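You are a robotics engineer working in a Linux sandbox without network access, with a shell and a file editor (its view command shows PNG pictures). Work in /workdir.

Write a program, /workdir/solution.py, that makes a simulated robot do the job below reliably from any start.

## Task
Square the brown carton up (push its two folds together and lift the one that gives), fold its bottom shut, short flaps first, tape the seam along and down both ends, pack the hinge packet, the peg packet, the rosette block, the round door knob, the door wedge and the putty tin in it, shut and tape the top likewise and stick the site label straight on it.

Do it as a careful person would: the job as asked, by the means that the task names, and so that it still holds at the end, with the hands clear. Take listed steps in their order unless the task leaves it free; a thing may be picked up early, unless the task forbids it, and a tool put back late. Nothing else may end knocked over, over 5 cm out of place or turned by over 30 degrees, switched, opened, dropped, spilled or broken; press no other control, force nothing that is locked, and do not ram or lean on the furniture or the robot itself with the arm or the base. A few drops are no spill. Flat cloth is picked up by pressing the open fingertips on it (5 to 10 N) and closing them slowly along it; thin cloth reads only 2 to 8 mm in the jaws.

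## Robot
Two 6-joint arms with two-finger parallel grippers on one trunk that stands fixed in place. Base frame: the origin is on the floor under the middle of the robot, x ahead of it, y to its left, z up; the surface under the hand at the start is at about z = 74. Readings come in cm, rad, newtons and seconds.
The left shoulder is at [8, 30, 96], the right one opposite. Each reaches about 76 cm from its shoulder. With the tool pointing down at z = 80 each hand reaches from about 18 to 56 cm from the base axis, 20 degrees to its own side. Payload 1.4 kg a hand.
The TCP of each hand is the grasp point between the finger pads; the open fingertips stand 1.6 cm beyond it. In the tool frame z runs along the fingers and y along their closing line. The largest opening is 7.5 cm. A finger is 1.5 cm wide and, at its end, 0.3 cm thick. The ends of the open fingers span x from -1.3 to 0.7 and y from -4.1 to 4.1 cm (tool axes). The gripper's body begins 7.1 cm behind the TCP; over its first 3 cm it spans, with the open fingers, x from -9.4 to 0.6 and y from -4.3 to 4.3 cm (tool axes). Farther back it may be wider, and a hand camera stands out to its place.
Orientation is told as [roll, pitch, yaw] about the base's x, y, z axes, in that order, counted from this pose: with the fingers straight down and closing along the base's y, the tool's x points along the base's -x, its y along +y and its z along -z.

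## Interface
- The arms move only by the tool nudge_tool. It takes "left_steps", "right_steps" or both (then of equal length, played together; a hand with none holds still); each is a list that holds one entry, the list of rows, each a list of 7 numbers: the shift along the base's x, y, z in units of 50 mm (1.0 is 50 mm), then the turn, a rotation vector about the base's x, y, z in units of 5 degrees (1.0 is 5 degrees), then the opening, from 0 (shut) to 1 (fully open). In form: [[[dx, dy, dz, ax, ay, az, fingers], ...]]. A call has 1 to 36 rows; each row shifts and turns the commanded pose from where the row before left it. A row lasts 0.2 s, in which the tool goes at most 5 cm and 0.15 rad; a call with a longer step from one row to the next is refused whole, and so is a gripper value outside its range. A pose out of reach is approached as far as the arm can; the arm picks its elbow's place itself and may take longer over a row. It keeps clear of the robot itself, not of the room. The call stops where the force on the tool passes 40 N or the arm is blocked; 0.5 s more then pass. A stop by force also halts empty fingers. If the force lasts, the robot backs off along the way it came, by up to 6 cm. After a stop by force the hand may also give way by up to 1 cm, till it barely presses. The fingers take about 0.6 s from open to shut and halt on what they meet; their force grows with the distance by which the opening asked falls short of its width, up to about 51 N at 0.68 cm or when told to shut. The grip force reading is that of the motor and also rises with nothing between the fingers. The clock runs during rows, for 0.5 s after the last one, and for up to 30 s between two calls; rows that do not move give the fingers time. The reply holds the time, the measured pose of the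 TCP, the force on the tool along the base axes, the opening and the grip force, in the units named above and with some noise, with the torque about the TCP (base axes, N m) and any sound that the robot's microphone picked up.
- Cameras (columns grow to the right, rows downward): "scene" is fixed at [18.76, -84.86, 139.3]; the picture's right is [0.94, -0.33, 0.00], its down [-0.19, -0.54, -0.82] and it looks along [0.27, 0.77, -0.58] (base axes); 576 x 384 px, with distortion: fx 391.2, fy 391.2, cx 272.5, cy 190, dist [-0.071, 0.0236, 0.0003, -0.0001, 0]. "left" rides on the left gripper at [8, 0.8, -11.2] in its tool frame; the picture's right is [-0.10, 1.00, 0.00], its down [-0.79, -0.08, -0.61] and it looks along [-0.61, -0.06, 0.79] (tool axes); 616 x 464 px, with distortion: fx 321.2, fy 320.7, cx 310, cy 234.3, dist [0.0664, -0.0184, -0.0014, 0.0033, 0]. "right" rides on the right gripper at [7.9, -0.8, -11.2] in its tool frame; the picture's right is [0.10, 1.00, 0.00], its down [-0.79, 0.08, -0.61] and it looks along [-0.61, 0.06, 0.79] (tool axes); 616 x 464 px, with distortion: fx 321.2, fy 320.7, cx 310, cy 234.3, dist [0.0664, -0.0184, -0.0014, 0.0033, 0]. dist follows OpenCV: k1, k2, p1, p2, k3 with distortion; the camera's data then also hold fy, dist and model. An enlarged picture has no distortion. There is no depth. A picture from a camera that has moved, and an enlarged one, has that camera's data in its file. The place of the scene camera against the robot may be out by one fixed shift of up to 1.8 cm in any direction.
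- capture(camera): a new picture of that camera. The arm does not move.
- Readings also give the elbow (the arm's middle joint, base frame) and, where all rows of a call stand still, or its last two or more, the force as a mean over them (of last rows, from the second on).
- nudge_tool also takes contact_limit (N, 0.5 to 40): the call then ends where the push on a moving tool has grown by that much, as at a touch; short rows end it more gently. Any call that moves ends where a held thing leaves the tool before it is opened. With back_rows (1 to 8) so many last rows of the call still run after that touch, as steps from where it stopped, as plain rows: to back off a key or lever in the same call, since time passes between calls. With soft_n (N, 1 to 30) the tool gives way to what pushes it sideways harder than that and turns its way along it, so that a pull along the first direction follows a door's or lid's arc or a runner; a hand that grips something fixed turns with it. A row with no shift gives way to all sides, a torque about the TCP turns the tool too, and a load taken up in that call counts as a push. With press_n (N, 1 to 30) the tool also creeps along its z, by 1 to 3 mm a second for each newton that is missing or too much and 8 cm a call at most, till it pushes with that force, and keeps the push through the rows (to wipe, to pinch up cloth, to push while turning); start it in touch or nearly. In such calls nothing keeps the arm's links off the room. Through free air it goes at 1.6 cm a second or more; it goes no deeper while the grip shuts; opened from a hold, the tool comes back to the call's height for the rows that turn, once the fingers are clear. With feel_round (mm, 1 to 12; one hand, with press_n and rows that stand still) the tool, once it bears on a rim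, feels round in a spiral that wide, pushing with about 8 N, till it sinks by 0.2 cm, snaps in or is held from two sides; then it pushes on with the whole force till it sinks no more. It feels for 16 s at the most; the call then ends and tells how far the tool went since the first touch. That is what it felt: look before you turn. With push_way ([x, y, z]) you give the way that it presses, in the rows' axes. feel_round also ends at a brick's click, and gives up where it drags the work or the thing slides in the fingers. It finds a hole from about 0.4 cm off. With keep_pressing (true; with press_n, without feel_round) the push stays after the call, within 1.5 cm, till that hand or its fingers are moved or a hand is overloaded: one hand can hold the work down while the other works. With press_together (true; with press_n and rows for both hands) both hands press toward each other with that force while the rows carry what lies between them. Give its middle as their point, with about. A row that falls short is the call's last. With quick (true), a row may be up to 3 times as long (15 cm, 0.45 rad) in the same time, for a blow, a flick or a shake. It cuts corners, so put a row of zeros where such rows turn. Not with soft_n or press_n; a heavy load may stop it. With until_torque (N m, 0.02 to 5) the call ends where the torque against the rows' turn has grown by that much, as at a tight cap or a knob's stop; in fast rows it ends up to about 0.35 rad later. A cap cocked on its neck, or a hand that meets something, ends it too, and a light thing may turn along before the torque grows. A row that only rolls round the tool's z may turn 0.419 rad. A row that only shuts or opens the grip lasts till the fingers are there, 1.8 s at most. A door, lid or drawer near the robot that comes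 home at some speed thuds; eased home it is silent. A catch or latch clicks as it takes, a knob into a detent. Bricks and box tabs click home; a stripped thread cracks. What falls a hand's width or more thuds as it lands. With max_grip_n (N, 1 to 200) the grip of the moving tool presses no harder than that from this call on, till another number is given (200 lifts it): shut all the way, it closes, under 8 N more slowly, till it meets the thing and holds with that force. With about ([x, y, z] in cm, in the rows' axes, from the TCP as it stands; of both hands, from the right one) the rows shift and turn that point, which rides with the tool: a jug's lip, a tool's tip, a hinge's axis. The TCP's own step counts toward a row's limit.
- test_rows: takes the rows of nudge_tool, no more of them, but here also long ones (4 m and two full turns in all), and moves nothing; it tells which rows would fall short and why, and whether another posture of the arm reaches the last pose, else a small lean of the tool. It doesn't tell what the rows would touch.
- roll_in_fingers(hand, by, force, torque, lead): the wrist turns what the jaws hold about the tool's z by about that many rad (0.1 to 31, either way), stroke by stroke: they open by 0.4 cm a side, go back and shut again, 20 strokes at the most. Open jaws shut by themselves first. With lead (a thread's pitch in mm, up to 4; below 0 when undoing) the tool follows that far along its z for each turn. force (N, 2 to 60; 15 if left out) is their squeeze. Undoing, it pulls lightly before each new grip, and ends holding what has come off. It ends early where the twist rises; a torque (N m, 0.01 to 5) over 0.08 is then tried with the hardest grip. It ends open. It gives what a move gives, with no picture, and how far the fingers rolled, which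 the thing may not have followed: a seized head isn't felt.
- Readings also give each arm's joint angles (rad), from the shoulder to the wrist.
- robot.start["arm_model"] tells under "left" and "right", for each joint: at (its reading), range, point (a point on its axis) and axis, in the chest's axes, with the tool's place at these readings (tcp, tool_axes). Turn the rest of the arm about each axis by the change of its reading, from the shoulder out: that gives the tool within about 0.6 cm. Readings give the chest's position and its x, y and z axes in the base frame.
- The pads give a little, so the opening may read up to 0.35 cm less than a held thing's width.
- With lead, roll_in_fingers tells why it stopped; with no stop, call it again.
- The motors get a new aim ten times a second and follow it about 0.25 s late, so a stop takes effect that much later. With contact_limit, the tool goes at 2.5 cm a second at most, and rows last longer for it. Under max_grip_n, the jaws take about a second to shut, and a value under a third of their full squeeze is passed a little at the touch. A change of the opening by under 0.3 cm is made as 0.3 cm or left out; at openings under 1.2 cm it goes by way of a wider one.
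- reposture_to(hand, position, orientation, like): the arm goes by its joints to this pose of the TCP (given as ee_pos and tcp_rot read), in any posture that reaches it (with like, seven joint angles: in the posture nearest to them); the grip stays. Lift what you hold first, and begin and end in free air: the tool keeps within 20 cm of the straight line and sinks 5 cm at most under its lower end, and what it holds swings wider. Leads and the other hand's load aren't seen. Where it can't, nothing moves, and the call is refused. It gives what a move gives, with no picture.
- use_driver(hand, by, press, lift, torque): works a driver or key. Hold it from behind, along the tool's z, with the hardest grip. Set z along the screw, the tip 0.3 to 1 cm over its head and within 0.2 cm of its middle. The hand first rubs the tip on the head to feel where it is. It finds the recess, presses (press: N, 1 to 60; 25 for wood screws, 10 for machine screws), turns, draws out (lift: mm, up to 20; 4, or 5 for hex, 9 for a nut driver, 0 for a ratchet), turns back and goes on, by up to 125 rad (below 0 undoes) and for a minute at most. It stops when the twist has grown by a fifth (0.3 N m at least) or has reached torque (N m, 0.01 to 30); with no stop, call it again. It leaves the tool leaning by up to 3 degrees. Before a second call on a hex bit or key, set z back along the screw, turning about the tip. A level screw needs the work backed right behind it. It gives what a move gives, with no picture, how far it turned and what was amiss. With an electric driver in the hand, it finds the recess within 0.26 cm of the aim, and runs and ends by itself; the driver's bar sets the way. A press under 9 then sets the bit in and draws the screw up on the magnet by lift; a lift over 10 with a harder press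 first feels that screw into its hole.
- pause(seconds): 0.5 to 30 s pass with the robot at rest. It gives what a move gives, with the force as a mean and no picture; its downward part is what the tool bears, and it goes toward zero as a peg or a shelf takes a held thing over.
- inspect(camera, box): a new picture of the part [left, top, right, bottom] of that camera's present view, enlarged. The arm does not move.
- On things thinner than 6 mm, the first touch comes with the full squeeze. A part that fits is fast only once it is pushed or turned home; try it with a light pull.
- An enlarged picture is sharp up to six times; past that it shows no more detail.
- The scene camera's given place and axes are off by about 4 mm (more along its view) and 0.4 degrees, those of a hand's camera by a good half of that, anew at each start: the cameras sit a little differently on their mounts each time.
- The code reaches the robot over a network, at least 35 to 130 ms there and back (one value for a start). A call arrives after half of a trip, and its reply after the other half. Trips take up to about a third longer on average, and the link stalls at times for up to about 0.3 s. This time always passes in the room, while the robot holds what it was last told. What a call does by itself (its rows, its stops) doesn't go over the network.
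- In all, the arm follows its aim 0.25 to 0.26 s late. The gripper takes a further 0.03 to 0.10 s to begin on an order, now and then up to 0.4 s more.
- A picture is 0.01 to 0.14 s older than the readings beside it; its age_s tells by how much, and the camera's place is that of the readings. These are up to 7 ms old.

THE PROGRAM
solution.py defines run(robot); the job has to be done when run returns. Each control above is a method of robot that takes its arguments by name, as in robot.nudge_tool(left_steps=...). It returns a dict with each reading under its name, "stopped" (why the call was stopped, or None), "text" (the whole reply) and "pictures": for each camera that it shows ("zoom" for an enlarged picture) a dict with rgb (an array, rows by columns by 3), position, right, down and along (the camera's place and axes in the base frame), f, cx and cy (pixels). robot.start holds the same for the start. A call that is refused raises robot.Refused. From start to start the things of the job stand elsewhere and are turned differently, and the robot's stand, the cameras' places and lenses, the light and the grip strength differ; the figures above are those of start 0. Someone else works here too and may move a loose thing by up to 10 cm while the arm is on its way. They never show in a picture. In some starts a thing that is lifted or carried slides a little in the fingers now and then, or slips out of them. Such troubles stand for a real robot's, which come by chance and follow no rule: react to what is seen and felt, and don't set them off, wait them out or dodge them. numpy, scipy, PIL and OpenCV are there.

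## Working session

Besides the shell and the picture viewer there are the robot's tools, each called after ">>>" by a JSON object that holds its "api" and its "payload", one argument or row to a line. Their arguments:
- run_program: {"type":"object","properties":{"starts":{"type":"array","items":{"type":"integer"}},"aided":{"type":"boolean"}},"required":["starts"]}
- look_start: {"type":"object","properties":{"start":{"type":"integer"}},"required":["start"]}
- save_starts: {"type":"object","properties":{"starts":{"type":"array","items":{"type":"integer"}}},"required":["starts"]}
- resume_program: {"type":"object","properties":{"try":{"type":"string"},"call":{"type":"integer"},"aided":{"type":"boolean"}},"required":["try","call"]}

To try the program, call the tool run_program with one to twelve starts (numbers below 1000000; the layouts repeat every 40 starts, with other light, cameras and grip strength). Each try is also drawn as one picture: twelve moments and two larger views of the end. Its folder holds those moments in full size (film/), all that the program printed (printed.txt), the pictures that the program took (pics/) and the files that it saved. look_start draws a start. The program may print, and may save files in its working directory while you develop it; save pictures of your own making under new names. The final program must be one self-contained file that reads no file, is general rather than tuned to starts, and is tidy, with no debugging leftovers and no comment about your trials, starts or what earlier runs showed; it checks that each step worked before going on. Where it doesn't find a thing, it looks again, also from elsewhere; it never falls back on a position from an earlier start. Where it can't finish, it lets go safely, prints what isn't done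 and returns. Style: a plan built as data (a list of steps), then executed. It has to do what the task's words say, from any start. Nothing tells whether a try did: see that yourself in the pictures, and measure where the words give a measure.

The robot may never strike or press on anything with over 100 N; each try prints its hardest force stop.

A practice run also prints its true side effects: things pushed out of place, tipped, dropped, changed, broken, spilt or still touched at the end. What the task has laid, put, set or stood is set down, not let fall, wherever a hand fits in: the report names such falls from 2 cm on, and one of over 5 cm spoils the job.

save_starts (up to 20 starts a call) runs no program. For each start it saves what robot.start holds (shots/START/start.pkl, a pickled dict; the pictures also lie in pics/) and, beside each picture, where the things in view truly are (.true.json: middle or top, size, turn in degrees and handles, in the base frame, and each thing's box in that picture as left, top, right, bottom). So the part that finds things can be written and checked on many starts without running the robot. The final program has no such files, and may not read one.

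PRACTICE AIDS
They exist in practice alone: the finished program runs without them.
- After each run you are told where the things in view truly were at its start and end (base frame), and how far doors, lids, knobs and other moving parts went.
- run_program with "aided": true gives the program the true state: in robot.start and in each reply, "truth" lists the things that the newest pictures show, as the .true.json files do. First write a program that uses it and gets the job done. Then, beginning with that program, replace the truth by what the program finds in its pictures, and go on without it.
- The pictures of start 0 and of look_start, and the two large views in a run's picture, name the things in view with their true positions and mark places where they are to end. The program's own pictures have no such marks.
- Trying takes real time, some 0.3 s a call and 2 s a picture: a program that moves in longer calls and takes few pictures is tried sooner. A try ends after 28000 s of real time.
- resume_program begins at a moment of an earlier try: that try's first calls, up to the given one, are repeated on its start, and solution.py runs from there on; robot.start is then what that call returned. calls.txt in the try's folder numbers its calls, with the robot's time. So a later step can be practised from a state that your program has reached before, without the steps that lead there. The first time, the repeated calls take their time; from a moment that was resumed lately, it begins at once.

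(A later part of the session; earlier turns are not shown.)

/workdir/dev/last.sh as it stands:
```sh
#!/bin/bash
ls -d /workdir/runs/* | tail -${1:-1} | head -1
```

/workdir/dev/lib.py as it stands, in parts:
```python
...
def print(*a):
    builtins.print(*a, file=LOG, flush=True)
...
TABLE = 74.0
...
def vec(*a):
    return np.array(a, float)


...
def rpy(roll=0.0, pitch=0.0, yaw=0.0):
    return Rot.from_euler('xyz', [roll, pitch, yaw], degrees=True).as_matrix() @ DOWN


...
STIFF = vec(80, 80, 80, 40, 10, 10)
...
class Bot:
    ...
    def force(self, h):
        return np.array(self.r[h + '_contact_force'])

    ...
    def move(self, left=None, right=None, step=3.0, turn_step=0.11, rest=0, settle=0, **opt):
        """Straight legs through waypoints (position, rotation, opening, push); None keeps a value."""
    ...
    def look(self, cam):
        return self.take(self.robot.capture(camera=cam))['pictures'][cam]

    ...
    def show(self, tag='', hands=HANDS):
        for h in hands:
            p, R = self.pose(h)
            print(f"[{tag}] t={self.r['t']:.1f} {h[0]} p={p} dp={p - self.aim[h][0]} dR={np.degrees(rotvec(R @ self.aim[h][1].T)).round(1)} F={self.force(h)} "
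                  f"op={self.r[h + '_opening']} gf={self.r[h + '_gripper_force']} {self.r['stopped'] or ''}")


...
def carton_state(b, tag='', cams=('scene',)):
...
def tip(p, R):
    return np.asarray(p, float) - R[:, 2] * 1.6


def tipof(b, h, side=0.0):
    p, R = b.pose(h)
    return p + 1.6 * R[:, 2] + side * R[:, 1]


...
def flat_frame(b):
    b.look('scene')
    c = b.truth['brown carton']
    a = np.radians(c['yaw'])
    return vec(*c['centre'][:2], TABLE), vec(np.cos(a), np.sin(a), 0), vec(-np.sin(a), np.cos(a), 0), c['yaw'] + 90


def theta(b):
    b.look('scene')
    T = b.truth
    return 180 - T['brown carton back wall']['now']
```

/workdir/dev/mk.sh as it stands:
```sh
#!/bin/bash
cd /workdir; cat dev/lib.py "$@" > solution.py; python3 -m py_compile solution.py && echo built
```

>>> {"api": "run_program", "payload": {
  "starts": [0],
  "aided": true
}}

```text
start 0: the program ran to its end; ended at 99 s after 87 calls; force stops 0; side effects: none; picture: runs/014_start0/film.png
truly, at the start (base frame, cm): brown carton middle [43.5, 4.0, 74.2], turned -90.0 degrees; hinge packet middle [35.1, 28.1, 75.4], turned -179.0 degrees; brown carton inside top [39.0, 4.0, 82.8], turned -90.0 degrees; peg packet middle [32.9, 41.0, 75.7], turned -21.0 degrees; rosette block middle [62.6, 12.4, 75.2], turned -23.0 degrees; round door knob middle [46.6, 30.4, 75.9], turned 103.0 degrees; door wedge middle [59.4, 23.2, 75.5], turned -88.0 degrees; putty tin middle [63.4, 35.5, 75.7], turned -34.0 degrees; site label middle [42.0, -50.0, 81.5], turned -90.0 degrees; brown carton back bottom flap middle [34.1, -13.0, 75.2], turned to 0.0 degrees (shut 90.0, open 0.0); brown carton front bottom flap middle [34.1, 4.0, 74.2], turned to 0.0 degrees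 (shut 90.0, open 0.0); brown carton left bottom flap middle [34.5, 7.5, 74.9], turned to 0.0 degrees (shut 90.0, open 0.0); brown carton right bottom flap middle [34.5, -16.5, 74.5], turned to -0.0 degrees (shut 90.0, open 0.0); brown carton back wall middle [43.5, -13.0, 75.2], turned to 178.0 degrees (shut 90.0, open 0.0); brown carton left wall middle [43.5, 7.5, 74.9], turned to 2.0 degrees (shut 90.0, open 0.0); brown carton right wall middle [43.5, -16.5, 74.5], turned to 2.0 degrees (shut 90.0, open 0.0)
truly, at the end (base frame, cm): brown carton middle [43.6, 7.0, 74.2], turned -92.0 degrees; hinge packet middle [35.1, 28.1, 75.4], turned -179.0 degrees; brown carton inside top [39.2, 7.2, 82.8], turned -92.0 degrees; peg packet middle [32.9, 41.0, 75.7], turned -21.0 degrees; rosette block middle [62.6, 12.4, 75.2], turned -23.0 degrees; round door knob middle [46.6, 30.4, 75.9], turned 103.0 degrees; door wedge middle [59.4, 23.2, 75.5], turned -88.0 degrees; putty tin middle [63.4, 35.5, 75.7], turned -34.0 degrees; site label middle [42.0, -50.0, 81.5], turned -90.0 degrees; brown carton left wall middle [43.8, 10.5, 74.9], turned to 2.0 degrees (shut 90.0, open 0.0); brown carton right wall middle [42.7, -13.5, 74.5], turned to 2.0 degrees (shut 90.0, open 0.0); brown carton left bottom flap middle [34.8, 10.9, 74.9], turned to 0.0 degrees (shut 90.0, open 0.0); brown carton left top flap middle [52.8, 10.1, 74.9], turned to -0.1 degrees (shut 90.0, open 0.0); brown carton right bottom flap middle [33.8, -13.1, 74.5], turned to -0.0 degrees (shut 90.0, open 0.0); brown carton back wall middle [42.9, -10.0, 75.2], turned to 178.0 degrees (shut 90.0, open 0.0); blue tape gun middle [46.2, -35.1, 76.9], turned 4.0 degrees
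truly, parts that move: brown carton back bottom flap turns from 90 (shut) to 0 (open) degrees: 0 at the start, 0 to 0 on the way, 0 at the end; brown carton front bottom flap turns from 90 (shut) to 0 (open) degrees: 0 at the start, 0 to 0 on the way, 0 at the end; brown carton left bottom flap turns from 90 (shut) to 0 (open) degrees: 0 at the start, 0 to 0 on the way, 0 at the end; brown carton right bottom flap turns from 90 (shut) to 0 (open) degrees: -0 at the start, -0 to -0 on the way, -0 at the end; brown carton back wall turns from 90 (shut) to 0 (open) degrees: 178 at the start, 171.8 to 178 on the way, 178 at the end; brown carton left wall turns from 90 (shut) to 0 (open) degrees: 2 at the start, 2 to 8.2 on the way, 2 at the end; brown carton right wall turns from 90 (shut) to 0 (open) degrees: 2 at the start, 2 to 8.2 on the way, 2 at the end; brown carton left top flap turns from 90 (shut) to 0 (open) degrees: 0 at the start, -0.1 to 0 on the way, -0.1 at the end
```

```bash
cd /workdir; cat $(dev/last.sh)/log.txt | cut -c1-200
```

```text
=== config -45 45 1.5 [43.5  4.  74. ] 0.0
[down] t=5.5 l p=[42.96 17.8  75.16] dp=[-0.54 -0.03  0.23] dR=[0.1 1.3 0.3] F=[-4.4  0.7  2.8] op=0.0 gf=39.4 
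[down] t=5.5 r p=[ 41.56 -26.61  76.19] dp=[-0.46  0.52  1.26] dR=[ 3.1  0.5 -0.2] F=[-4.  -0.2  9.2] op=0.0 gf=38.8 
[touch] t=7.9 l p=[42.98 17.78 75.17] dp=[-0.52 -0.05  0.24] dR=[0.  1.3 0.3] F=[-4.3  0.2  3.8] op=0.0 gf=39.2 
[touch] t=7.9 r p=[ 41.63 -24.47  76.41] dp=[-0.39  0.16 -0.19] dR=[0.3 0.5 0.1] F=[ 3.3 -1.5 -2.6] op=0.0 gf=39.3 
F 10 th 2.0 tilt 0 [-3.2  0.5  1.9] [ 0.9 -1.  -1.5] [ 41.02 -20.16  78.03]
F 15 th 2.0 tilt 0 [-2.6 -0.2  0.5] [ 1.3 -0.5 -0.9] [ 40.54 -18.59  79.01]
F 20 th 2.0 tilt 0 [-2.8  0.5  1.5] [ 1.3 -1.  -1.2] [ 40.02 -17.09  79.99]
F 25 th 2.0 tilt 0 [-2.7  0.7  0.8] [ 1.9 -1.1 -0.5] [ 39.39 -15.71  81.05]
F 30 th 2.0 tilt 0 [-3.4  0.2  2.1] [ 1.8 -0.1 -1.8] [ 38.63 -14.43  82.09]
[end] t=17.9 l p=[41.64 10.65 79.05] dp=[-1.86 -7.18  4.12] dR=[-16.6   3.9  -3.9] F=[-3.4  0.2  2.1] op=0.0 gf=39.1 
[end] t=17.9 r p=[ 38.46 -15.92  82.66] dp=[-3.56  8.54  4.56] dR=[21.2  5.9  9.6] F=[ 1.8 -0.1 -1.8] op=0.0 gf=39.8 
<after> c=[43.4, 2.9, 74.2] yaw=-90.0 tilt=0 sz=[24.0, 10.1, 0.4] in=[39.0, 2.9, 82.8],-90.0 bw=178.0 lbf=0.0 ltf=0.0 lw=2.0 rbf=-0.0 rw=2.0
=== config -17 17 1.5 [43.4  2.9 74. ] 0.0
[down] t=27.0 l p=[43.2  15.92 75.5 ] dp=[-0.2  -0.15  0.17] dR=[ 0.2  0.2 -0. ] F=[ 0.8 -0.4  6.9] op=0.0 gf=39.5 
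[down] t=27.0 r p=[ 41.28 -27.45  75.66] dp=[-0.47  0.12  0.37] dR=[ 0.2  1.2 -0.3] F=[-2.1 -1.9 10.5] op=0.0 gf=39.5 
[touch] t=29.0 l p=[43.19 15.92 75.51] dp=[-0.21 -0.15  0.18] dR=[0.2 0.2 0.1] F=[0.8 1.5 5.6] op=0.0 gf=39.3 
[touch] t=29.0 r p=[ 41.65 -25.54  75.94] dp=[-0.1  -0.47 -0.06] dR=[-1.   0.2 -0.6] F=[ 2.9 -2.1  0.6] op=0.0 gf=39.3 
F 10 th 2.0 tilt 2 [-0.1  7.8  4.1] [-0.3 -7.7 -3. ] [ 42.36 -24.75  76.13]
F 15 th 2.0 tilt 2 [ 0.3 10.7  3.2] [  1.4 -11.5  -2.4] [ 42.43 -24.57  76.23]
F 20 th 2.0 tilt 2 [ 0.  13.7  3.4] [ -0.8 -15.4  -2.5] [ 42.5  -24.37  76.37]
F 25 th 8.2 tilt 0 [ 0.3 17.8  3.1] [ -0.3 -20.5  -0.3] [ 42.62 -24.13  76.5 ]
[end] t=37.1 l p=[43.07 15.2  75.68] dp=[-0.33 -0.87  0.35] dR=[-0.9  0.3 -0.1] F=[ 0.3 17.8  3.1] op=0.0 gf=39.3 
[end] t=37.1 r p=[ 41.98 -24.65  77.87] dp=[0.23 0.92 0.37] dR=[ 1.8 -0.2  0.9] F=[ -0.3 -20.5  -0.3] op=0.0 gf=39.0 
<after> c=[43.3, 3.9, 74.2] yaw=-90.0 tilt=0 sz=[24.0, 10.1, 0.4] in=[38.9, 3.9, 82.8],-90.0 bw=178.0 lbf=0.0 ltf=0.0 lw=2.0 rbf=-0.0 rw=2.0
=== config -45 10 1.5 [43.3  3.9 74. ] 0.0
[down] t=46.0 l p=[43.01 17.93 75.14] dp=[-0.29  0.2   0.21] dR=[-0.5  0.3  0.3] F=[-5.3  0.3  3.6] op=0.0 gf=39.3 
[down] t=46.0 r p=[ 41.14 -26.38  75.82] dp=[-0.49 -0.    0.49] dR=[-0.2  1.2 -0.5] F=[-2.2 -2.1 12. ] op=0.0 gf=39.5 
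[touch] t=48.0 l p=[42.98 17.9  75.14] dp=[-0.32  0.17  0.21] dR=[-0.5  0.3  0.1] F=[-4.7 -0.9  3.4] op=0.0 gf=39.1 
[touch] t=48.0 r p=[ 41.97 -24.41  76.25] dp=[ 0.34 -0.53  0.09] dR=[-0.8 -0.5 -0.5] F=[-3.3 -2.4  1.3] op=0.0 gf=39.3 
F 10 th 2.0 tilt 2 [-4.3  7.1  3.6] [-0.5 -7.4 -2.2] [ 41.85 -23.57  76.14]
F 15 th 2.0 tilt 2 [-5.5 11.3  3.9] [ -1.1 -10.5  -1.6] [ 41.79 -23.35  76.19]
F 20 th 6.3 tilt 0 [-4.6 15.   4.1] [ -0.9 -15.6  -2. ] [ 41.71 -23.15  76.25]
F 25 th 6.7 tilt 0 [-3.4 19.5  2.9] [  0.  -19.5  -1.9] [ 41.67 -22.92  76.39]
F 30 th 7.3 tilt 0 [-3.6 21.5  4.2] [ -0.2 -24.4  -1.4] [ 41.64 -22.72  76.59]
[end] t=57.9 l p=[43.15 17.3  75.43] dp=[-0.15 -0.43  0.5 ] dR=[-1.6 -0.1 -0.3] F=[-3.6 21.5  4.2] op=0.0 gf=38.9 
[end] t=57.9 r p=[ 41.02 -23.08  78.02] dp=[-0.61  1.36  0.36] dR=[2.6 1.7 1.5] F=[ -0.2 -24.4  -1.4] op=0.0 gf=38.8 
<after> c=[43.5, 5.0, 74.2] yaw=-91.0 tilt=0 sz=[24.0, 10.1, 0.4] in=[39.0, 5.0, 82.8],-91.0 bw=178.0 lbf=0.0 ltf=0.0 lw=2.0 rbf=-0.0 rtf=-0.0 rw=2.0
=== config -17 45 1.5 [43.5  5.  74. ] -1.0
[down] t=67.2 l p=[43.49 18.04 75.48] dp=[-0.24 -0.13  0.15] dR=[ 0.2 -0.   0.2] F=[1.6 2.  5.3] op=0.0 gf=39.1 
[down] t=67.2 r p=[ 41.43 -26.03  75.69] dp=[-0.05  0.07  0.76] dR=[ 1.  -0.9  0.3] F=[-3.1 -0.5  8.1] op=0.0 gf=39.4 
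[touch] t=69.4 l p=[43.49 18.04 75.48] dp=[-0.24 -0.13  0.15] dR=[ 0.2 -0.   0.3] F=[1.3 0.9 6.5] op=0.0 gf=39.5 
[touch] t=69.4 r p=[ 41.39 -24.15  75.81] dp=[-0.13 -0.55 -0.26] dR=[-0.5  0.3 -0.7] F=[ 0.9 -4.4 -0.6] op=0.0 gf=39.8 
F 10 th 2.0 tilt 2 [-1.4  8.3  5.2] [-1.5 -6.6 -1.8] [ 42.15 -22.75  76.64]
F 15 th 8.2 tilt 0 [-0.9 11.2  3.6] [ -0.5 -11.6  -0.9] [ 42.14 -22.5   76.88]
[end] t=74.5 l p=[43.41 17.59 75.57] dp=[-0.32 -0.58  0.24] dR=[-0.4  0.1  0.1] F=[-0.9 11.2  3.6] op=0.0 gf=39.0 
[end] t=74.5 r p=[ 41.66 -23.65  77.88] dp=[0.15 0.52 0.31] dR=[ 1.1 -0.2  0.9] F=[ -0.5 -11.6  -0.9] op=0.0 gf=38.9 
<after> c=[43.8, 5.9, 74.2] yaw=-92.0 tilt=0 sz=[24.0, 10.1, 0.4] in=[39.3, 6.0, 82.8],-92.0 bw=178.0 lbf=0.0 ltf=0.0 lw=2.0 rbf=-0.0 rw=2.0
=== config -5 5 1.5 [43.8  5.9 74. ] -2.0
[down] t=83.1 l p=[43.95 18.72 75.45] dp=[-0.3  -0.01  0.06] dR=[0.2 0.1 0.3] F=[0.9 0.6 4.3] op=0.0 gf=39.2 
[down] t=83.1 r p=[ 40.52 -24.16  75.9 ] dp=[-0.56  0.    0.56] dR=[-0.1  1.1 -0.4] F=[-2.  -1.8 13.2] op=0.0 gf=39.0 
[touch] t=85.1 l p=[43.94 18.72 75.46] dp=[-0.31 -0.01  0.07] dR=[0.3 0.1 0.3] F=[0.6 0.3 6.2] op=0.0 gf=39.4 
[touch] t=85.1 r p=[ 41.2  -21.87  76.23] dp=[ 0.04 -0.21 -0.01] dR=[-0.5  0.3 -0.2] F=[-2.9 -1.1  1. ] op=0.0 gf=39.7 
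F 10 th 2.0 tilt 2 [0.4 8.3 4.8] [-0.5 -7.1 -1.9] [ 41.1  -21.37  76.23]
F 15 th 2.0 tilt 2 [ 0.6 10.4  3.9] [ -2.2 -11.8  -1.5] [ 40.83 -21.17  76.21]
F 20 th 2.0 tilt 2 [ 2.1 14.9  3.7] [ -1.2 -16.1  -2.5] [ 40.56 -20.95  76.29]
F 25 th 2.0 tilt 2 [ 1.4 19.1  4. ] [ -1.3 -20.2  -2.7] [ 40.16 -20.75  76.25]
F 30 th 6.1 tilt 0 [ 2.2 21.5  3.4] [ -1.6 -23.3  -0.8] [ 39.53 -20.55  76.18]
[end] t=94.5 l p=[43.83 17.76 75.58] dp=[-0.42 -0.97  0.19] dR=[-1.   0.2 -0. ] F=[ 2.2 21.5  3.4] op=0.0 gf=39.3 
[end] t=94.5 r p=[ 39.   -20.73  77.68] dp=[-2.16  1.15 -0.06] dR=[2.2 5.5 1.2] F=[ -1.6 -23.3  -0.8] op=0.0 gf=38.5 
<after> c=[43.6, 7.0, 74.2] yaw=-92.0 tilt=0 sz=[24.0, 10.1, 0.4] in=[39.2, 7.2, 82.8],-92.0 bw=178.0 lbf=0.0 ltf=-0.1 lw=2.0 rbf=-0.0 rw=2.0
```

```bash
cd /workdir
cat > dev/e4.py <<'E'
def run(robot):
    b=Bot(robot)
    c,e,n,yaw=flat_frame(b)
    w=3.4
    RL=rpy(-30,0,yaw); RR=rpy(30,-25,yaw)
    def fork(p,R=RR): return tip(p,R)+R[:,1]*w/2
    low=lambda: tipof(b,'right',-w/2)
    pl=c-12.7*e; pr=c+30.0*e-n*0.5
    b.move(left=[(tip(pl+6*Z,RL),RL,0)],right=[(fork(pr+12*Z),RR,w/7.5),(fork(pr+6*Z),)])
    b.move(left=[(tip(pl-.3*Z,RL),)],right=[(fork(pr-.1*Z),)],step=1,rest=1); b.show('down')
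    zr=low()[2]-TABLE; print(zr)
    pr=pr+Z*(zr+.35)
    b.move(right=[(fork(pr),),(fork(pr-2.5*e),)],step=0.5); b.show('touch')
    b.look('right')
    pr=pr+e*((low()-pr)@e)
    b.move(right=[(fork(pr),None,None,-5*e),(fork(pr+1.8*Z),)],step=0.5)
    for F in (10,15,20,25,30,35):
        b.move(right=[(None,None,None,-e*F)],left=[(None,None,None,e*F*0.8)],rest=1)
        th=theta(b); print('F',F,'th',round(th,1),'tilt',b.truth['brown carton']['tilt'],b.force('left'),b.force('right'),low())
        if th>4: break
    B=pr-17*e
    def arc(a,r=17.0): return B+r*(e*np.cos(np.radians(a))+Z*np.sin(np.radians(a)))
    b.move(right=[(fork(arc(20)),None,None,-8*e),(fork(arc(40,16.7)),None,None,-4*e)],left=[(None,None,None,6*e),(None,None,None,3*e)],step=1.5); b.show('40'); carton_state(b,'40')
    b.move(right=[(fork(arc(60,16.4)),),(fork(arc(75,16.2)),),(fork(arc(88,16.0)),)],step=1.5); b.show('88'); carton_state(b,'88'); b.look('right')
    b.move(left=[(tip(pl+1.5*Z,RL),)],step=1); b.show('lup'); carton_state(b,'lup')
    B=B+9*e; pl=pl+9*e
    b.move(left=[(tip(pl+1.5*Z,RL),)],right=[(fork(arc(88,16.0)),)],step=1.5); b.show('shift'); carton_state(b,'shift')
    b.move(right=[(fork(arc(92,15.5)),None,None,-2.5*e-8*Z)],step=1.5); b.show('press'); carton_state(b,'press')
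    b.move(left=[(tip(pl+2*Z-4*e,RL),None,None,0*e),(tip(pl+10*Z-10*e,RL),),(vec(35,32,100),rpy())]); b.show('lfree'); carton_state(b,'lfree')
    for a in (110,125,140,150,156):
        b.move(right=[(fork(arc(a,15.8)),None,None,-1*e-(6 if a<120 else 3)*Z)],step=1.5,rest=1); b.show(f'a{a}',['right']); carton_state(b,f'a{a}')
    for a in (140,120,100):
        b.move(right=[(fork(arc(a,16)),None,None,0*e)],step=1.5); b.show(f'a{a}',['right']); carton_state(b,f'a{a}')
    b.move(right=[(fork(arc(80,17)),),(fork(arc(60,20)),),(fork(arc(60,20)+8*Z),)],step=1.5)
    carton_state(b,'rel')
    robot.pause(seconds=10)
    carton_state(b,'rel10')
E
dev/mk.sh dev/e4.py
```

```text
built
```

>>> {"api": "run_program", "payload": {
  "starts": [0],
  "aided": true
}}

```text
start 0: the program ran to its end; ended at 57 s after 51 calls; force stops 1, the hardest at 40 N; side effects: site carton right is still touched; site carton back is still touched; picture: runs/015_start0/film.png
truly, at the start (base frame, cm): brown carton middle [43.5, 4.0, 74.2], turned -90.0 degrees; hinge packet middle [35.1, 28.1, 75.4], turned -179.0 degrees; brown carton inside top [39.0, 4.0, 82.8], turned -90.0 degrees; peg packet middle [32.9, 41.0, 75.7], turned -21.0 degrees; rosette block middle [62.6, 12.4, 75.2], turned -23.0 degrees; round door knob middle [46.6, 30.4, 75.9], turned 103.0 degrees; door wedge middle [59.4, 23.2, 75.5], turned -88.0 degrees; putty tin middle [63.4, 35.5, 75.7], turned -34.0 degrees; site label middle [42.0, -50.0, 81.5], turned -90.0 degrees; brown carton back bottom flap middle [34.1, -13.0, 75.2], turned to 0.0 degrees (shut 90.0, open 0.0); brown carton front bottom flap middle [34.1, 4.0, 74.2], turned to 0.0 degrees (shut 90.0, open 0.0);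 brown carton left bottom flap middle [34.5, 7.5, 74.9], turned to 0.0 degrees (shut 90.0, open 0.0); brown carton right bottom flap middle [34.5, -16.5, 74.5], turned to -0.0 degrees (shut 90.0, open 0.0); brown carton back wall middle [43.5, -13.0, 75.2], turned to 178.0 degrees (shut 90.0, open 0.0); brown carton left wall middle [43.5, 7.5, 74.9], turned to 2.0 degrees (shut 90.0, open 0.0); brown carton right wall middle [43.5, -16.5, 74.5], turned to 2.0 degrees (shut 90.0, open 0.0)
truly, at the end (base frame, cm): brown carton middle [41.3, 4.0, 80.5], turned -82.0 degrees; hinge packet middle [34.3, 37.8, 75.4], turned -166.0 degrees; brown carton inside top [36.0, 7.6, 87.8], turned -82.0 degrees; peg packet middle [32.1, 43.2, 75.7], turned -5.0 degrees; rosette block middle [62.6, 12.4, 75.2], turned -23.0 degrees; round door knob middle [45.9, 39.7, 75.9], turned 108.0 degrees; door wedge middle [59.4, 23.2, 75.5], turned -88.0 degrees; putty tin middle [63.4, 35.5, 75.7], turned -34.0 degrees; site label middle [42.0, -50.0, 81.5], turned -90.0 degrees; brown carton right wall middle [43.6, -13.3, 91.3], turned to 2.0 degrees (shut 90.0, open 0.0); brown carton right bottom flap middle [34.7, -14.7, 91.0], turned to -0.1 degrees (shut 90.0, open 0.0); brown carton back wall middle [43.1, -10.0, 90.0], turned to 178.0 degrees (shut 90.0, open 0.0); brown carton back bottom flap middle [33.9, -11.4, 89.7], turned to -0.0 degrees (shut 90.0, open 0.0); brown carton right top flap middle [52.5, -11.9, 91.5], turned to 0.0 degrees (shut 90.0, open 0.0); brown carton back top flap middle [52.4, -8.5, 90.3], turned to -0.0 degrees (shut 90.0, open 0.0); blue tape gun middle [46.1, -35.4, 76.9], turned 3.0 degrees
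truly, parts that move: brown carton back bottom flap turns from 90 (shut) to 0 (open) degrees: 0 at the start, 0 to 0.3 on the way, -0 at the end; brown carton front bottom flap turns from 90 (shut) to 0 (open) degrees: 0 at the start, 0 to 3.9 on the way, 3 at the end; brown carton left bottom flap turns from 90 (shut) to 0 (open) degrees: 0 at the start, 0 to 0 on the way, 0 at the end; brown carton right bottom flap turns from 90 (shut) to 0 (open) degrees: -0 at the start, -0.1 to -0 on the way, -0.1 at the end; brown carton back wall turns from 90 (shut) to 0 (open) degrees: 178 at the start, 178 to 178 on the way, 178 at the end; brown carton left wall turns from 90 (shut) to 0 (open) degrees: 2 at the start, 2 to 2 on the way, 2 at the end; brown carton right wall turns from 90 (shut) to 0 (open) degrees: 2 at the start, 2 to 2 on the way, 2 at the end; brown carton left top flap turns from 90 (shut) to 0 (open) degrees: 0 at the start, -0.1 to 0 on the way, -0.1 at the end
```

```bash
cd /workdir; cat $(dev/last.sh)/log.txt | cut -c1-200
```

```text
[down] t=5.3 l p=[43.25 17.39 75.4 ] dp=[-0.25 -0.11  0.31] dR=[-0.   0.4  0.3] F=[1.  1.4 3.6] op=0.0 gf=39.4 
[down] t=5.3 r p=[ 41.93 -25.2   76.38] dp=[-0.13  0.13  0.45] dR=[ 1.2 -0.2  0.4] F=[-1.5 -0.3  5.5] op=3.42 gf=0.1 
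0.3441843166778682
[touch] t=7.3 l p=[43.24 17.39 75.4 ] dp=[-0.26 -0.11  0.31] dR=[-0.1  0.5  0.3] F=[0.6 0.9 4.5] op=0.0 gf=39.2 
[touch] t=7.3 r p=[ 41.92 -23.27  76.54] dp=[-0.14 -0.44 -0.18] dR=[-0.7  0.5 -0.5] F=[ 3.  -2.8 -0.7] op=3.45 gf=0.4 
F 10 th 2.0 tilt 3 [-0.5  7.8  4.8] [-0.4 -6.2 -1.9] [ 43.01 -23.58  76.64]
F 15 th 2.0 tilt 3 [-1.1 12.6  4.9] [  0.4 -11.6  -1.5] [ 43.04 -23.4   76.72]
F 20 th 2.0 tilt 3 [ 1.1 15.5  4.8] [  0.8 -15.2  -2.2] [ 43.08 -23.2   76.8 ]
F 25 th 2.0 tilt 3 [-1.2 19.7  4.7] [  0.9 -19.6  -1.6] [ 43.21 -22.96  76.99]
F 30 th 2.0 tilt 3 [ 0.1 23.6  3.8] [  0.8 -22.5  -1.2] [ 43.42 -22.76  77.23]
   !! stops so far: 1 | stopped in row 4 (right hand): the arm was blocked; the commanded pose is now the measured one || stopped: stopped in row 4 (right hand): the arm was blocked; the commanded pos
F 35 th 2.0 tilt 4 [-0.3  2.   0.9] [ 0.9 -3.8 -0.5] [ 44.05 -23.49  77.35]
   !! stops so far: 1 || stopped: None
[40] t=21.1 l p=[43.26 17.24 75.57] dp=[0.03 0.02 0.  ] dR=[ 0.1  0.  -0. ] F=[2.3 6.2 0.1] op=0.0 gf=38.8 
[40] t=21.1 r p=[ 44.06 -20.73  88.08] dp=[ 2.   -1.64  0.63] dR=[-3.  -4.6 -2.9] F=[ -0.4 -11.5   0.1] op=3.54 gf=4.2 
<40> c=[44.1, 5.4, 77.6] yaw=-86.0 tilt=16 sz=[24.0, 10.1, 0.4] in=[39.6, 7.5, 86.0],-86.0 bw=178.0 lbf=0.0 ltf=0.0 lw=2.0 rbf=-0.0 rtf=-0.0 rw=2.0
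   !! stops so far: 1 || stopped: None
[88] t=24.3 l p=[43.25 17.3  75.54] dp=[ 0.02  0.08 -0.03] dR=[0.3 0.1 0.3] F=[ 1.2  6.7 -0.1] op=0.0 gf=38.7 
[88] t=24.3 r p=[48.41 -9.16 98.79] dp=[ 6.35 -2.3   6.08] dR=[  1.  -15.5  -7.1] F=[ -0.5 -19.4  14.7] op=3.4 gf=5.5 
<88> c=[45.7, 7.7, 82.0] yaw=-75.0 tilt=40 sz=[24.0, 10.1, 0.4] in=[40.2, 12.1, 88.7],-75.0 bbf=0.2 bw=178.0 ltf=-0.0 lw=2.0 rbf=-0.0 rtf=0.0 rw=2.0
   !! stops so far: 1 || stopped: None
[lup] t=25.6 l p=[43.18 17.94 75.74] dp=[-0.32  0.44 -1.15] dR=[ 1.7  0.4 -0.3] F=[-1.7  4.6 -4.6] op=0.0 gf=39.0 
[lup] t=25.6 r p=[48.12 -8.64 98.64] dp=[ 6.06 -1.78  5.93] dR=[  1.5 -14.7  -6.7] F=[  0.7 -17.6  13.4] op=3.38 gf=4.9 
<lup> c=[45.7, 8.4, 82.0] yaw=-76.0 tilt=40 sz=[24.0, 10.1, 0.4] in=[40.0, 12.7, 88.6],-76.0 bbf=0.2 bw=178.0 ltf=-0.0 lw=2.0 rbf=-0.0 rtf=0.0 rw=2.0
   !! stops so far: 2, the hardest at 40 N | stopped in row 6 (left hand): the force on the tool passed its limit at 40 N (the readings are from after the stop); the commanded pose is now the measured
[shift] t=27.5 l p=[43.63 15.64 75.67] dp=[0. 0. 0.] dR=[0. 0. 0.] F=[0.8 1.1 0.5] op=0.0 gf=39.2 stopped in row 6 (left hand): the force on the tool passed its limit at 40 N (the readings are from af
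[shift] t=27.5 r p=[ 44.59 -12.78  95.93] dp=[0. 0. 0.] dR=[0. 0. 0.] F=[-1.  -4.4  2.9] op=3.37 gf=3.7 stopped in row 6 (left hand): the force on the tool passed its limit at 40 N (the readings are f
<shift> c=[44.6, 5.6, 81.3] yaw=-83.0 tilt=36 sz=[24.0, 10.1, 0.4] in=[39.5, 10.2, 88.2],-83.0 bbf=0.3 bw=178.0 ltf=-0.1 lw=2.0 rbf=-0.0 rtf=0.0 rw=2.0
   !! stops so far: 2, the hardest at 40 N || stopped: None
[press] t=29.0 l p=[43.51 16.19 75.65] dp=[-0.12  0.55 -0.02] dR=[0.3 0.3 0.1] F=[1.6 1.6 0.8] op=0.0 gf=39.7 
[press] t=29.0 r p=[ 43.02 -13.99  93.17] dp=[0.96 0.77 0.96] dR=[ 3.2 -0.8 -2.5] F=[ 3.4 -7.2  8.4] op=3.54 gf=12.9 
<press> c=[44.0, 5.6, 80.5] yaw=-86.0 tilt=31 sz=[24.0, 10.1, 0.4] in=[39.0, 9.7, 87.8],-86.0 bbf=0.3 bw=178.0 ltf=-0.1 lw=2.0 rbf=-0.0 rtf=0.0 rw=2.0
   !! stops so far: 2, the hardest at 40 N || stopped: None
[lfree] t=32.5 l p=[34.98 32.08 99.93] dp=[-0.02  0.08 -0.07] dR=[-1.2 -0.3  0.2] F=[-0.8 -0.9 -1.3] op=0.0 gf=39.2 
[lfree] t=32.5 r p=[ 42.01 -13.27  92.53] dp=[-0.05  1.49  0.32] dR=[ 3.3  0.4 -0.8] F=[ 1.5 -1.8  3.5] op=3.55 gf=13.1 
<lfree> c=[42.3, 6.8, 80.4] yaw=-84.0 tilt=30 sz=[24.0, 10.1, 0.4] in=[36.7, 10.4, 87.6],-84.0 bbf=0.3 btf=-0.0 bw=178.0 fbf=3.3 rbf=-0.0 rtf=0.0 rw=2.0
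   !! stops so far: 2, the hardest at 40 N || stopped: None
[a110] t=34.2 r p=[40.8  -7.7  91.32] dp=[-1.26  2.2  -0.25] dR=[4.4 4.  2. ] F=[-1.6 -4.   2.8] op=3.57 gf=13.8 
<a110> c=[39.3, 12.6, 79.9] yaw=-79.0 tilt=28 sz=[24.0, 10.1, 0.4] in=[33.7, 15.5, 87.4],-79.0 bbf=0.3 btf=-0.0 bw=178.0 fbf=2.5 rbf=-0.0 rtf=0.0 rw=2.0
   !! stops so far: 2, the hardest at 40 N || stopped: None
[a125] t=35.6 r p=[40.77 -3.7  90.66] dp=[-1.29  2.54  1.  ] dR=[6.3 3.7 2.9] F=[-2.6 -5.2  3.2] op=3.57 gf=14.8 
<a125> c=[39.0, 16.7, 79.7] yaw=-79.0 tilt=26 sz=[24.0, 10.1, 0.4] in=[33.4, 19.4, 87.2],-79.0 bbf=0.3 btf=-0.0 bw=178.0 fbf=2.4 rbf=-0.0 rtf=0.0 rw=2.0
   !! stops so far: 2, the hardest at 40 N || stopped: None
[a140] t=37.2 r p=[40.85  0.11 88.98] dp=[-1.21  3.31  2.1 ] dR=[9.1 3.9 3.6] F=[-1.1 -4.7  5.7] op=3.64 gf=18.0 
<a140> c=[38.9, 20.9, 79.1] yaw=-78.0 tilt=23 sz=[24.0, 10.1, 0.4] in=[33.3, 23.1, 86.8],-78.0 bbf=0.3 btf=-0.0 bw=178.0 lw=2.0 rbf=-0.0 rtf=0.0 rw=2.0
   !! stops so far: 2, the hardest at 40 N || stopped: None
[a150] t=38.5 r p=[40.93  2.19 87.58] dp=[-1.13  3.81  2.96] dR=[11.   4.   3.9] F=[-1.5 -6.5  6.4] op=3.71 gf=21.0 
<a150> c=[38.9, 23.3, 78.7] yaw=-78.0 tilt=21 sz=[24.0, 10.1, 0.4] in=[33.3, 25.1, 86.5],-78.0 bbf=0.3 btf=-0.0 bw=178.0 lw=2.0 rbf=-0.0 rtf=0.0 rw=2.0
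   !! stops so far: 2, the hardest at 40 N || stopped: None
[a156] t=39.8 r p=[41.    3.33 86.72] dp=[-1.06  4.2   3.57] dR=[12.4  3.9  4. ] F=[-1.7 -5.7  7. ] op=3.74 gf=22.4 
<a156> c=[39.0, 24.7, 78.4] yaw=-78.0 tilt=19 sz=[24.0, 10.1, 0.4] in=[33.4, 26.2, 86.3],-78.0 bbf=0.3 btf=-0.0 bw=178.0 lw=2.0 rbf=-0.0 rtf=0.0 rw=2.0
   !! stops so far: 2, the hardest at 40 N || stopped: None
[a140] t=41.2 r p=[41.29  0.53 89.67] dp=[-0.77  3.58  2.67] dR=[8.8 1.7 2.7] F=[-1.3  1.9  0.2] op=3.66 gf=18.6 
<a140> c=[39.6, 21.6, 79.4] yaw=-79.0 tilt=24 sz=[24.0, 10.1, 0.4] in=[33.9, 23.9, 86.9],-79.0 bbf=0.3 btf=-0.0 bw=178.0 lw=2.0 rbf=-0.0 rtf=0.0 rw=2.0
   !! stops so far: 2, the hardest at 40 N || stopped: None
[a120] t=42.7 r p=[42.01 -4.95 92.14] dp=[-0.05  2.35  1.56] dR=[5.2 0.4 0.7] F=[1.7 2.1 0.9] op=3.55 gf=13.4 
<a120> c=[41.2, 15.5, 80.2] yaw=-81.0 tilt=29 sz=[24.0, 10.1, 0.4] in=[35.5, 18.6, 87.5],-81.0 bbf=0.3 btf=-0.0 bw=178.0 fbf=3.8 rbf=-0.0 rtf=0.0 rw=2.0
   !! stops so far: 2, the hardest at 40 N || stopped: None
[a100] t=44.4 r p=[ 41.94 -10.85  93.17] dp=[-0.12  1.67  0.69] dR=[3.  0.8 0.2] F=[ 1.4  1.7 -1. ] op=3.47 gf=9.3 
<a100> c=[41.2, 9.3, 80.5] yaw=-82.0 tilt=31 sz=[24.0, 10.1, 0.4] in=[35.6, 12.8, 87.7],-82.0 bbf=0.3 btf=-0.0 bw=178.0 fbf=3.0 rbf=-0.0 rtf=0.0 rw=2.0
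   !! stops so far: 2, the hardest at 40 N | stopped in row 5 (right hand): the held thing left the tool; the commanded pose is now the measured one || stopped: stopped in row 5 (right hand): the held
<rel> c=[41.3, 4.0, 80.5] yaw=-82.0 tilt=31 sz=[24.0, 10.1, 0.4] in=[36.0, 7.7, 87.8],-82.0 bbf=-0.0 btf=-0.0 bw=178.0 rbf=-0.0 rtf=0.0 rw=2.0
<rel10> c=[41.3, 4.0, 80.5] yaw=-82.0 tilt=31 sz=[24.0, 10.1, 0.4] in=[36.0, 7.6, 87.8],-82.0 bbf=-0.0 btf=-0.0 bw=178.0 rbf=-0.1 rtf=0.0 rw=2.0
```

```bash
cd /workdir; cat > dev/e3.py <<'E'
def run(robot):
    b=Bot(robot)
    for rl,hl,rr,w,hov in ((-25,0,20,6,0.5),(-25,0,20,6,0.75),(-25,0,20,6,1.0),(-25,0,20,6,1.2),(-25,0,25,0,0.75),(-10,0,20,6,0.9),(-25,0,25,0,0.4)):
        c,e,n,yaw=flat_frame(b)
        print('=== config',rl,hl,rr,w,hov,c,yaw)
        RL=rpy(rl,0,yaw); RR=rpy(rr,-20,yaw)
        def fork(p,R=RR): return tip(p,R)+R[:,1]*w/2
        low=lambda: tipof(b,'right',-w/2)
        pl=c-12.7*e; pr=c+30.0*e-n*0.5
        b.move(left=[(tip(pl+6*Z,RL),RL,0)],right=[(fork(pr+12*Z),RR,w/7.5),(fork(pr+6*Z),)])
        b.move(left=[(tip(pl-.3*Z,RL),)],right=[(fork(pr-.1*Z),)],step=1,rest=1)
        zr=low()[2]-TABLE; print('zr',zr,b.force('right'),b.force('left'))
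        pr=pr+Z*(zr+hov)
        b.move(right=[(fork(pr),)],step=0.5,settle=2); print('hover',low()[2]-TABLE-zr)
        b.move(right=[(fork(pr-2.0*e),)],step=0.5); print('hover',low()[2]-TABLE-zr, b.force('right'))
        b.move(right=[(None,None,None,-4*e)]); print('hover',low()[2]-TABLE-zr, b.force('right'))
        pr=pr+e*((low()-pr)@e)
        b.move(right=[(fork(pr),None,None,-7*e),(fork(pr+1.8*Z),)],step=0.5)
        for F in (9,12,15,18,21,24,27,30):
            b.move(right=[(None,None,None,-e*F)],left=[(None,None,None,e*F*0.8)])
            t0=180-b.truth['brown carton back wall']['now']
            th=theta(b); print('F',F,'th',round(t0,1),round(th,1),'tilt',b.truth['brown carton']['tilt'],b.force('left'),b.force('right'),low())
            if th>4 or abs(b.force('right')[1])<3: break
        b.move(right=[(fork(pr+1.8*Z),None,None,-4*e),(fork(pr),),(fork(pr+.8*e),None,None,0*e),(fork(pr+.8*e+8*Z),)],left=[(None,None,None,0*e),(None,),(tip(pl+1*Z,RL),),(tip(pl+8*Z,RL),)],step=1.5)
        c2,e2,n2,yaw2=flat_frame(b)
        if c2[1]>5.5:
            R=rpy(); b.move(left=[(tip(c2-8*e2+4*Z,R),R),(tip(c2-14*e2+4*Z,R),),(tip(c2-14*e2+.3*Z,R),),(tip(c2-12.3*e2+(c2[1]-4)*e2+.3*Z,R),),(tip(c2-14*e2+6*Z,R),)],step=1)
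E
dev/mk.sh dev/e3.py
```

```text
built
```

>>> {"api": "run_program", "payload": {
  "starts": [0],
  "aided": true
}}

```text
start 0: the program ran to its end; ended at 143 s after 130 calls; force stops 0; side effects: none; picture: runs/016_start0/film.png
truly, at the start (base frame, cm): brown carton middle [43.5, 4.0, 74.2], turned -90.0 degrees; hinge packet middle [35.1, 28.1, 75.4], turned -179.0 degrees; brown carton inside top [39.0, 4.0, 82.8], turned -90.0 degrees; peg packet middle [32.9, 41.0, 75.7], turned -21.0 degrees; rosette block middle [62.6, 12.4, 75.2], turned -23.0 degrees; round door knob middle [46.6, 30.4, 75.9], turned 103.0 degrees; door wedge middle [59.4, 23.2, 75.5], turned -88.0 degrees; putty tin middle [63.4, 35.5, 75.7], turned -34.0 degrees; site label middle [42.0, -50.0, 81.5], turned -90.0 degrees; brown carton back bottom flap middle [34.1, -13.0, 75.2], turned to 0.0 degrees (shut 90.0, open 0.0); brown carton front bottom flap middle [34.1, 4.0, 74.2], turned to 0.0 degrees (shut 90.0, open 0.0); brown carton left bottom flap middle [34.5, 7.5, 74.9], turned to 0.0 degrees (shut 90.0, open 0.0); brown carton right bottom flap middle [34.5, -16.5, 74.5], turned to -0.0 degrees (shut 90.0, open 0.0); brown carton back wall middle [43.5, -13.0, 75.2], turned to 178.0 degrees (shut 90.0, open 0.0); brown carton left wall middle [43.5, 7.5, 74.9], turned to 2.0 degrees (shut 90.0, open 0.0); brown carton right wall middle [43.5, -16.5, 74.5], turned to 2.0 degrees (shut 90.0, open 0.0)
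truly, at the end (base frame, cm): brown carton middle [42.5, 5.5, 74.2], turned -94.0 degrees; hinge packet middle [35.1, 28.1, 75.4], turned -179.0 degrees; brown carton inside top [38.1, 5.8, 82.8], turned -94.0 degrees; peg packet middle [32.9, 41.0, 75.7], turned -21.0 degrees; rosette block middle [62.6, 12.4, 75.2], turned -23.0 degrees; round door knob middle [46.6, 30.4, 75.9], turned 103.0 degrees; door wedge middle [59.4, 23.2, 75.5], turned -88.0 degrees; putty tin middle [63.4, 35.5, 75.7], turned -34.0 degrees; site label middle [42.0, -50.0, 81.5], turned -90.0 degrees; brown carton right wall middle [41.1, -15.0, 74.5], turned to 2.0 degrees (shut 90.0, open 0.0); brown carton left wall middle [42.8, 9.0, 74.9], turned to 2.0 degrees (shut 90.0, open 0.0); brown carton back wall middle [41.3, -11.5, 75.2], turned to 178.0 degrees (shut 90.0, open 0.0); blue tape gun middle [45.9, -35.3, 76.9], turned 5.0 degrees; brown carton right bottom flap middle [32.1, -14.3, 74.5], turned to 0.0 degrees (shut 90.0, open 0.0); brown carton left bottom flap middle [33.8, 9.6, 74.9], turned to 0.0 degrees (shut 90.0, open 0.0); brown carton right top flap middle [50.1, -15.6, 74.5], turned to -0.0 degrees (shut 90.0, open 0.0)
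truly, parts that move: brown carton back bottom flap turns from 90 (shut) to 0 (open) degrees: 0 at the start, 0 to 0 on the way, 0 at the end; brown carton front bottom flap turns from 90 (shut) to 0 (open) degrees: 0 at the start, 0 to 0 on the way, 0 at the end; brown carton left bottom flap turns from 90 (shut) to 0 (open) degrees: 0 at the start, 0 to 0 on the way, 0 at the end; brown carton right bottom flap turns from 90 (shut) to 0 (open) degrees: -0 at the start, -0 to -0 on the way, 0 at the end; brown carton back wall turns from 90 (shut) to 0 (open) degrees: 178 at the start, 169.7 to 178 on the way, 178 at the end; brown carton left wall turns from 90 (shut) to 0 (open) degrees: 2 at the start, 2 to 10.3 on the way, 2 at the end; brown carton right wall turns from 90 (shut) to 0 (open) degrees: 2 at the start, 2 to 8.3 on the way, 2 at the end; brown carton left top flap turns from 90 (shut) to 0 (open) degrees: 0 at the start, 0 to 0 on the way, 0 at the end
```

```bash
cd /workdir; cat $(dev/last.sh)/log.txt | cut -c1-200
```

```text
=== config -25 0 20 6 0.5 [43.5  4.  74. ] 0.0
zr 0.3130072381967324 [-1.8 -1.6  8.3] [0.8 1.2 3.8]
hover 0.566475234320194
hover 0.5818970156001484 [ 0.1 -0.5  1.6]
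hover 0.6364709682677727 [ 0.8 -3.5  1.8]
F 9 th 2.0 2.0 tilt 2 [0.6 8.4 5.7] [ 0.3 -7.9 -2.9] [ 42.74 -23.41  76.65]
F 12 th 2.0 2.0 tilt 2 [0.2 9.7 5.8] [-0.6 -9.9 -2. ] [ 42.69 -23.29  76.66]
F 15 th 2.8 3.8 tilt 2 [-0.8 12.8  4.6] [ -1.  -13.1  -2.4] [ 42.71 -23.17  76.78]
F 18 th 7.6 7.6 tilt 0 [ 0.2 14.1  3.9] [ -0.6 -15.4  -1.5] [ 42.58 -22.98  76.78]
=== config -25 0 20 6 0.75 [43.2  4.8 74. ] -1.0
zr 0.3401372472394115 [-1.6 -0.6  8.4] [-0.3 -0.2  4.2]
hover 0.8133061269545294
hover 0.8383040212748654 [-3.  -1.1  1.4]
hover 0.8654416007241252 [-4.  -3.3  0.6]
F 9 th 2.0 2.0 tilt 2 [0.8 6.8 4.3] [ 0.  -8.1 -2.3] [ 41.9  -22.65  76.86]
F 12 th 2.7 2.9 tilt 2 [-1.4  8.3  3.5] [-0.1 -9.8 -1.5] [ 41.85 -22.55  76.9 ]
F 15 th 7.2 7.2 tilt 0 [0.  9.9 3.9] [ -0.5 -12.   -1.8] [ 41.7  -22.34  77.05]
=== config -25 0 20 6 1.0 [43.3  5.4 74. ] -3.0
zr 0.361454498895597 [-2.1 -1.   9.9] [ 0.5 -0.4  3.5]
hover 0.7518830109869299
hover 0.9083603863333138 [-2.5 -1.2  1. ]
hover 0.9405996557535161 [-2.3 -4.5  0.6]
F 9 th 2.0 2.0 tilt 1 [-0.8  0.6  1.9] [-0.1 -0.9 -2.4] [ 40.75 -18.72  78.  ]
=== config -25 0 20 6 1.2 [43.   3.7 74. ] -2.0
zr 0.31013395376821506 [-1.5 -1.8  8.6] [0.4 1.8 5.7]
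hover 1.2327848502489047
hover 1.2038994653398163 [-1.7 -1.9 -0.9]
hover 1.2222631082293844 [-2.1 -4.9 -0.4]
F 9 th 2.0 2.0 tilt 2 [-0.8  8.2  5.9] [-0.9 -7.6 -2.6] [ 41.03 -23.92  77.21]
F 12 th 2.0 2.0 tilt 2 [ 2.  10.1  5.2] [  0.5 -10.1  -1.2] [ 41.02 -23.79  77.25]
F 15 th 8.3 8.3 tilt 0 [ 0.1 12.1  4.3] [ -0.6 -13.3  -0.7] [ 40.94 -23.56  77.32]
=== config -25 0 25 0 0.75 [42.9  4.2 74. ] -3.0
zr 0.08599100306261676 [-1.3 -1.2  5.2] [0.1 0.2 3.7]
hover 0.7312227595674585
hover 0.4358382867250441 [ 2.  -2.3 -0.8]
hover 0.4570620438068005 [ 1.9 -6.2 -0.2]
F 9 th 2.0 2.0 tilt 3 [-0.1  5.3  4.1] [-0.5 -5.6 -1. ] [ 40.98 -23.87  76.77]
F 12 th 2.0 2.0 tilt 3 [-0.8  7.7  4.3] [ 0.1 -9.1 -2. ] [ 41.01 -23.75  76.83]
F 15 th 2.0 2.0 tilt 3 [1.  9.2 5. ] [ -1.1 -11.2  -1.9] [ 41.01 -23.64  76.91]
F 18 th 2.0 2.0 tilt 3 [-1.4 12.4  3.2] [ -0.8 -13.9  -1.6] [ 41.04 -23.56  76.96]
F 21 th 2.0 2.0 tilt 3 [ 2.1 13.9  4.4] [ -0.3 -16.9  -1.9] [ 41.08 -23.44  77.03]
F 24 th 2.0 2.0 tilt 3 [ 0.9 15.1  4.1] [ -1.1 -19.   -1.6] [ 41.13 -23.33  77.09]
F 27 th 2.0 2.0 tilt 3 [ 1.5 18.7  3.5] [ -1.9 -22.1  -1.4] [ 41.17 -23.23  77.16]
F 30 th 2.0 2.0 tilt 3 [ 0.6 20.1  4.1] [ -1.1 -25.   -0.9] [ 41.27 -23.13  77.23]
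=== config -10 0 20 6 0.9 [42.8  4.7 74. ] -4.0
zr 0.3402980358327028 [-2.5 -1.7  8.9] [0.1 1.  4.8]
hover 0.9346271301663194
hover 0.9812289102009117 [-3.1 -0.6  0.9]
hover 1.0119883572836557 [-1.4 -3.8  2. ]
F 9 th 2.0 2.0 tilt 0 [1.5 6.4 6.2] [-0.5 -0.5 -1.9] [ 40.22 -19.2   78.03]
=== config -25 0 25 0 0.4 [42.8  5.4 74. ] -4.0
zr 0.1262340797955801 [-0.5 -1.1  4.8] [0.5 0.4 3.5]
hover 0.22598974290900742
hover 0.22684317918192676 [ 0.3 -0.9  1.6]
hover 0.22749844154144228 [ 0.5 -5.4 -0.2]
F 9 th 2.0 2.0 tilt 3 [-1.2  7.   3.4] [-0.4 -6.4 -2. ] [ 40.47 -22.2   76.59]
F 12 th 2.0 2.0 tilt 3 [1.4 9.7 4.5] [ 0.5 -9.9 -2.9] [ 40.49 -22.1   76.64]
F 15 th 2.0 2.0 tilt 3 [-1.  11.4  3.7] [ -1.5 -12.1  -2.8] [ 40.51 -21.96  76.7 ]
F 18 th 2.0 2.0 tilt 3 [-0.8 13.4  4.5] [ -0.4 -16.2  -1.8] [ 40.51 -21.86  76.73]
F 21 th 2.0 2.0 tilt 3 [ 0.4 15.9  4. ] [ -0.9 -17.9  -2.6] [ 40.53 -21.78  76.8 ]
F 24 th 2.0 2.0 tilt 3 [ 0.1 17.2  4.3] [ -0.1 -20.1  -0.6] [ 40.55 -21.66  76.93]
F 27 th 10.2 10.3 tilt 0 [ 1.9 20.1  3.9] [ -2.  -22.5   0.3] [ 40.56 -21.45  77.08]
```

```bash
cd /workdir
cat > dev/e3.py <<'E'
def run(robot):
    b=Bot(robot)
    for rl,rr,hov in ((-25,10,.35),(-25,5,.35),(-25,0,.35),(-25,-6,.35),(-25,15,.35),(-18,5,.35),(-32,5,.35),(-12,5,.35),(-25,5,.7)):
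        c,e,n,yaw=flat_frame(b)
        RL=rpy(rl,0,yaw); RR=rpy(rr,0,yaw)
        fork=lambda p: tip(p,RR)
        low=lambda: tipof(b,'right')
        pl=c-12.7*e; pr=c+30.0*e
        b.move(left=[(tip(pl+6*Z,RL),RL,0)],right=[(fork(pr+12*Z),RR,0),(fork(pr+6*Z),)])
        b.move(left=[(tip(pl-.3*Z,RL),)],right=[(fork(pr-.1*Z),)],step=1,rest=1)
        zr=low()[2]-TABLE
        pr=pr+Z*(zr+hov)
        b.move(right=[(fork(pr),),(fork(pr-2.0*e),),(None,None,None,-4*e)],step=0.5)
        print('=== config',rl,rr,hov,c,yaw,'zr',round(zr,2),'hover',round(low()[2]-TABLE-zr,2))
        pr=pr+e*((low()-pr)@e)
        b.move(right=[(fork(pr),None,None,-7*e),(fork(pr+1.8*Z),)],step=0.5)
        for F in (9,12,15,18,21,24,27,30):
            b.move(right=[(None,None,None,-e*F)],left=[(None,None,None,e*F*0.8)])
            th=180-b.truth['brown carton back wall']['now']
            if th>4 or abs(b.force('right')[1])<3: break
        print('F',F,'th',round(th,1),'tilt',b.truth['brown carton']['tilt'],b.force('left'),b.force('right'),low())
        b.move(right=[(fork(pr+1.8*Z),None,None,-4*e),(fork(pr),),(fork(pr+.8*e),None,None,0*e),(fork(pr+.8*e+8*Z),)],left=[(None,None,None,0*e),(None,),(tip(pl+1*Z,RL),),(tip(pl+8*Z,RL),)],step=1.5)
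        c2,e2,n2,yaw2=flat_frame(b)
        if c2[1]>5.5:
            R=rpy(); b.move(left=[(tip(c2-8*e2+4*Z,R),R),(tip(c2-14*e2+4*Z,R),),(tip(c2-14*e2+.3*Z,R),),(tip(c2-12.3*e2+(c2[1]-4)*e2+.3*Z,R),),(tip(c2-14*e2+6*Z,R),)],step=1)
E
dev/mk.sh dev/e3.py
```

```text
built
```

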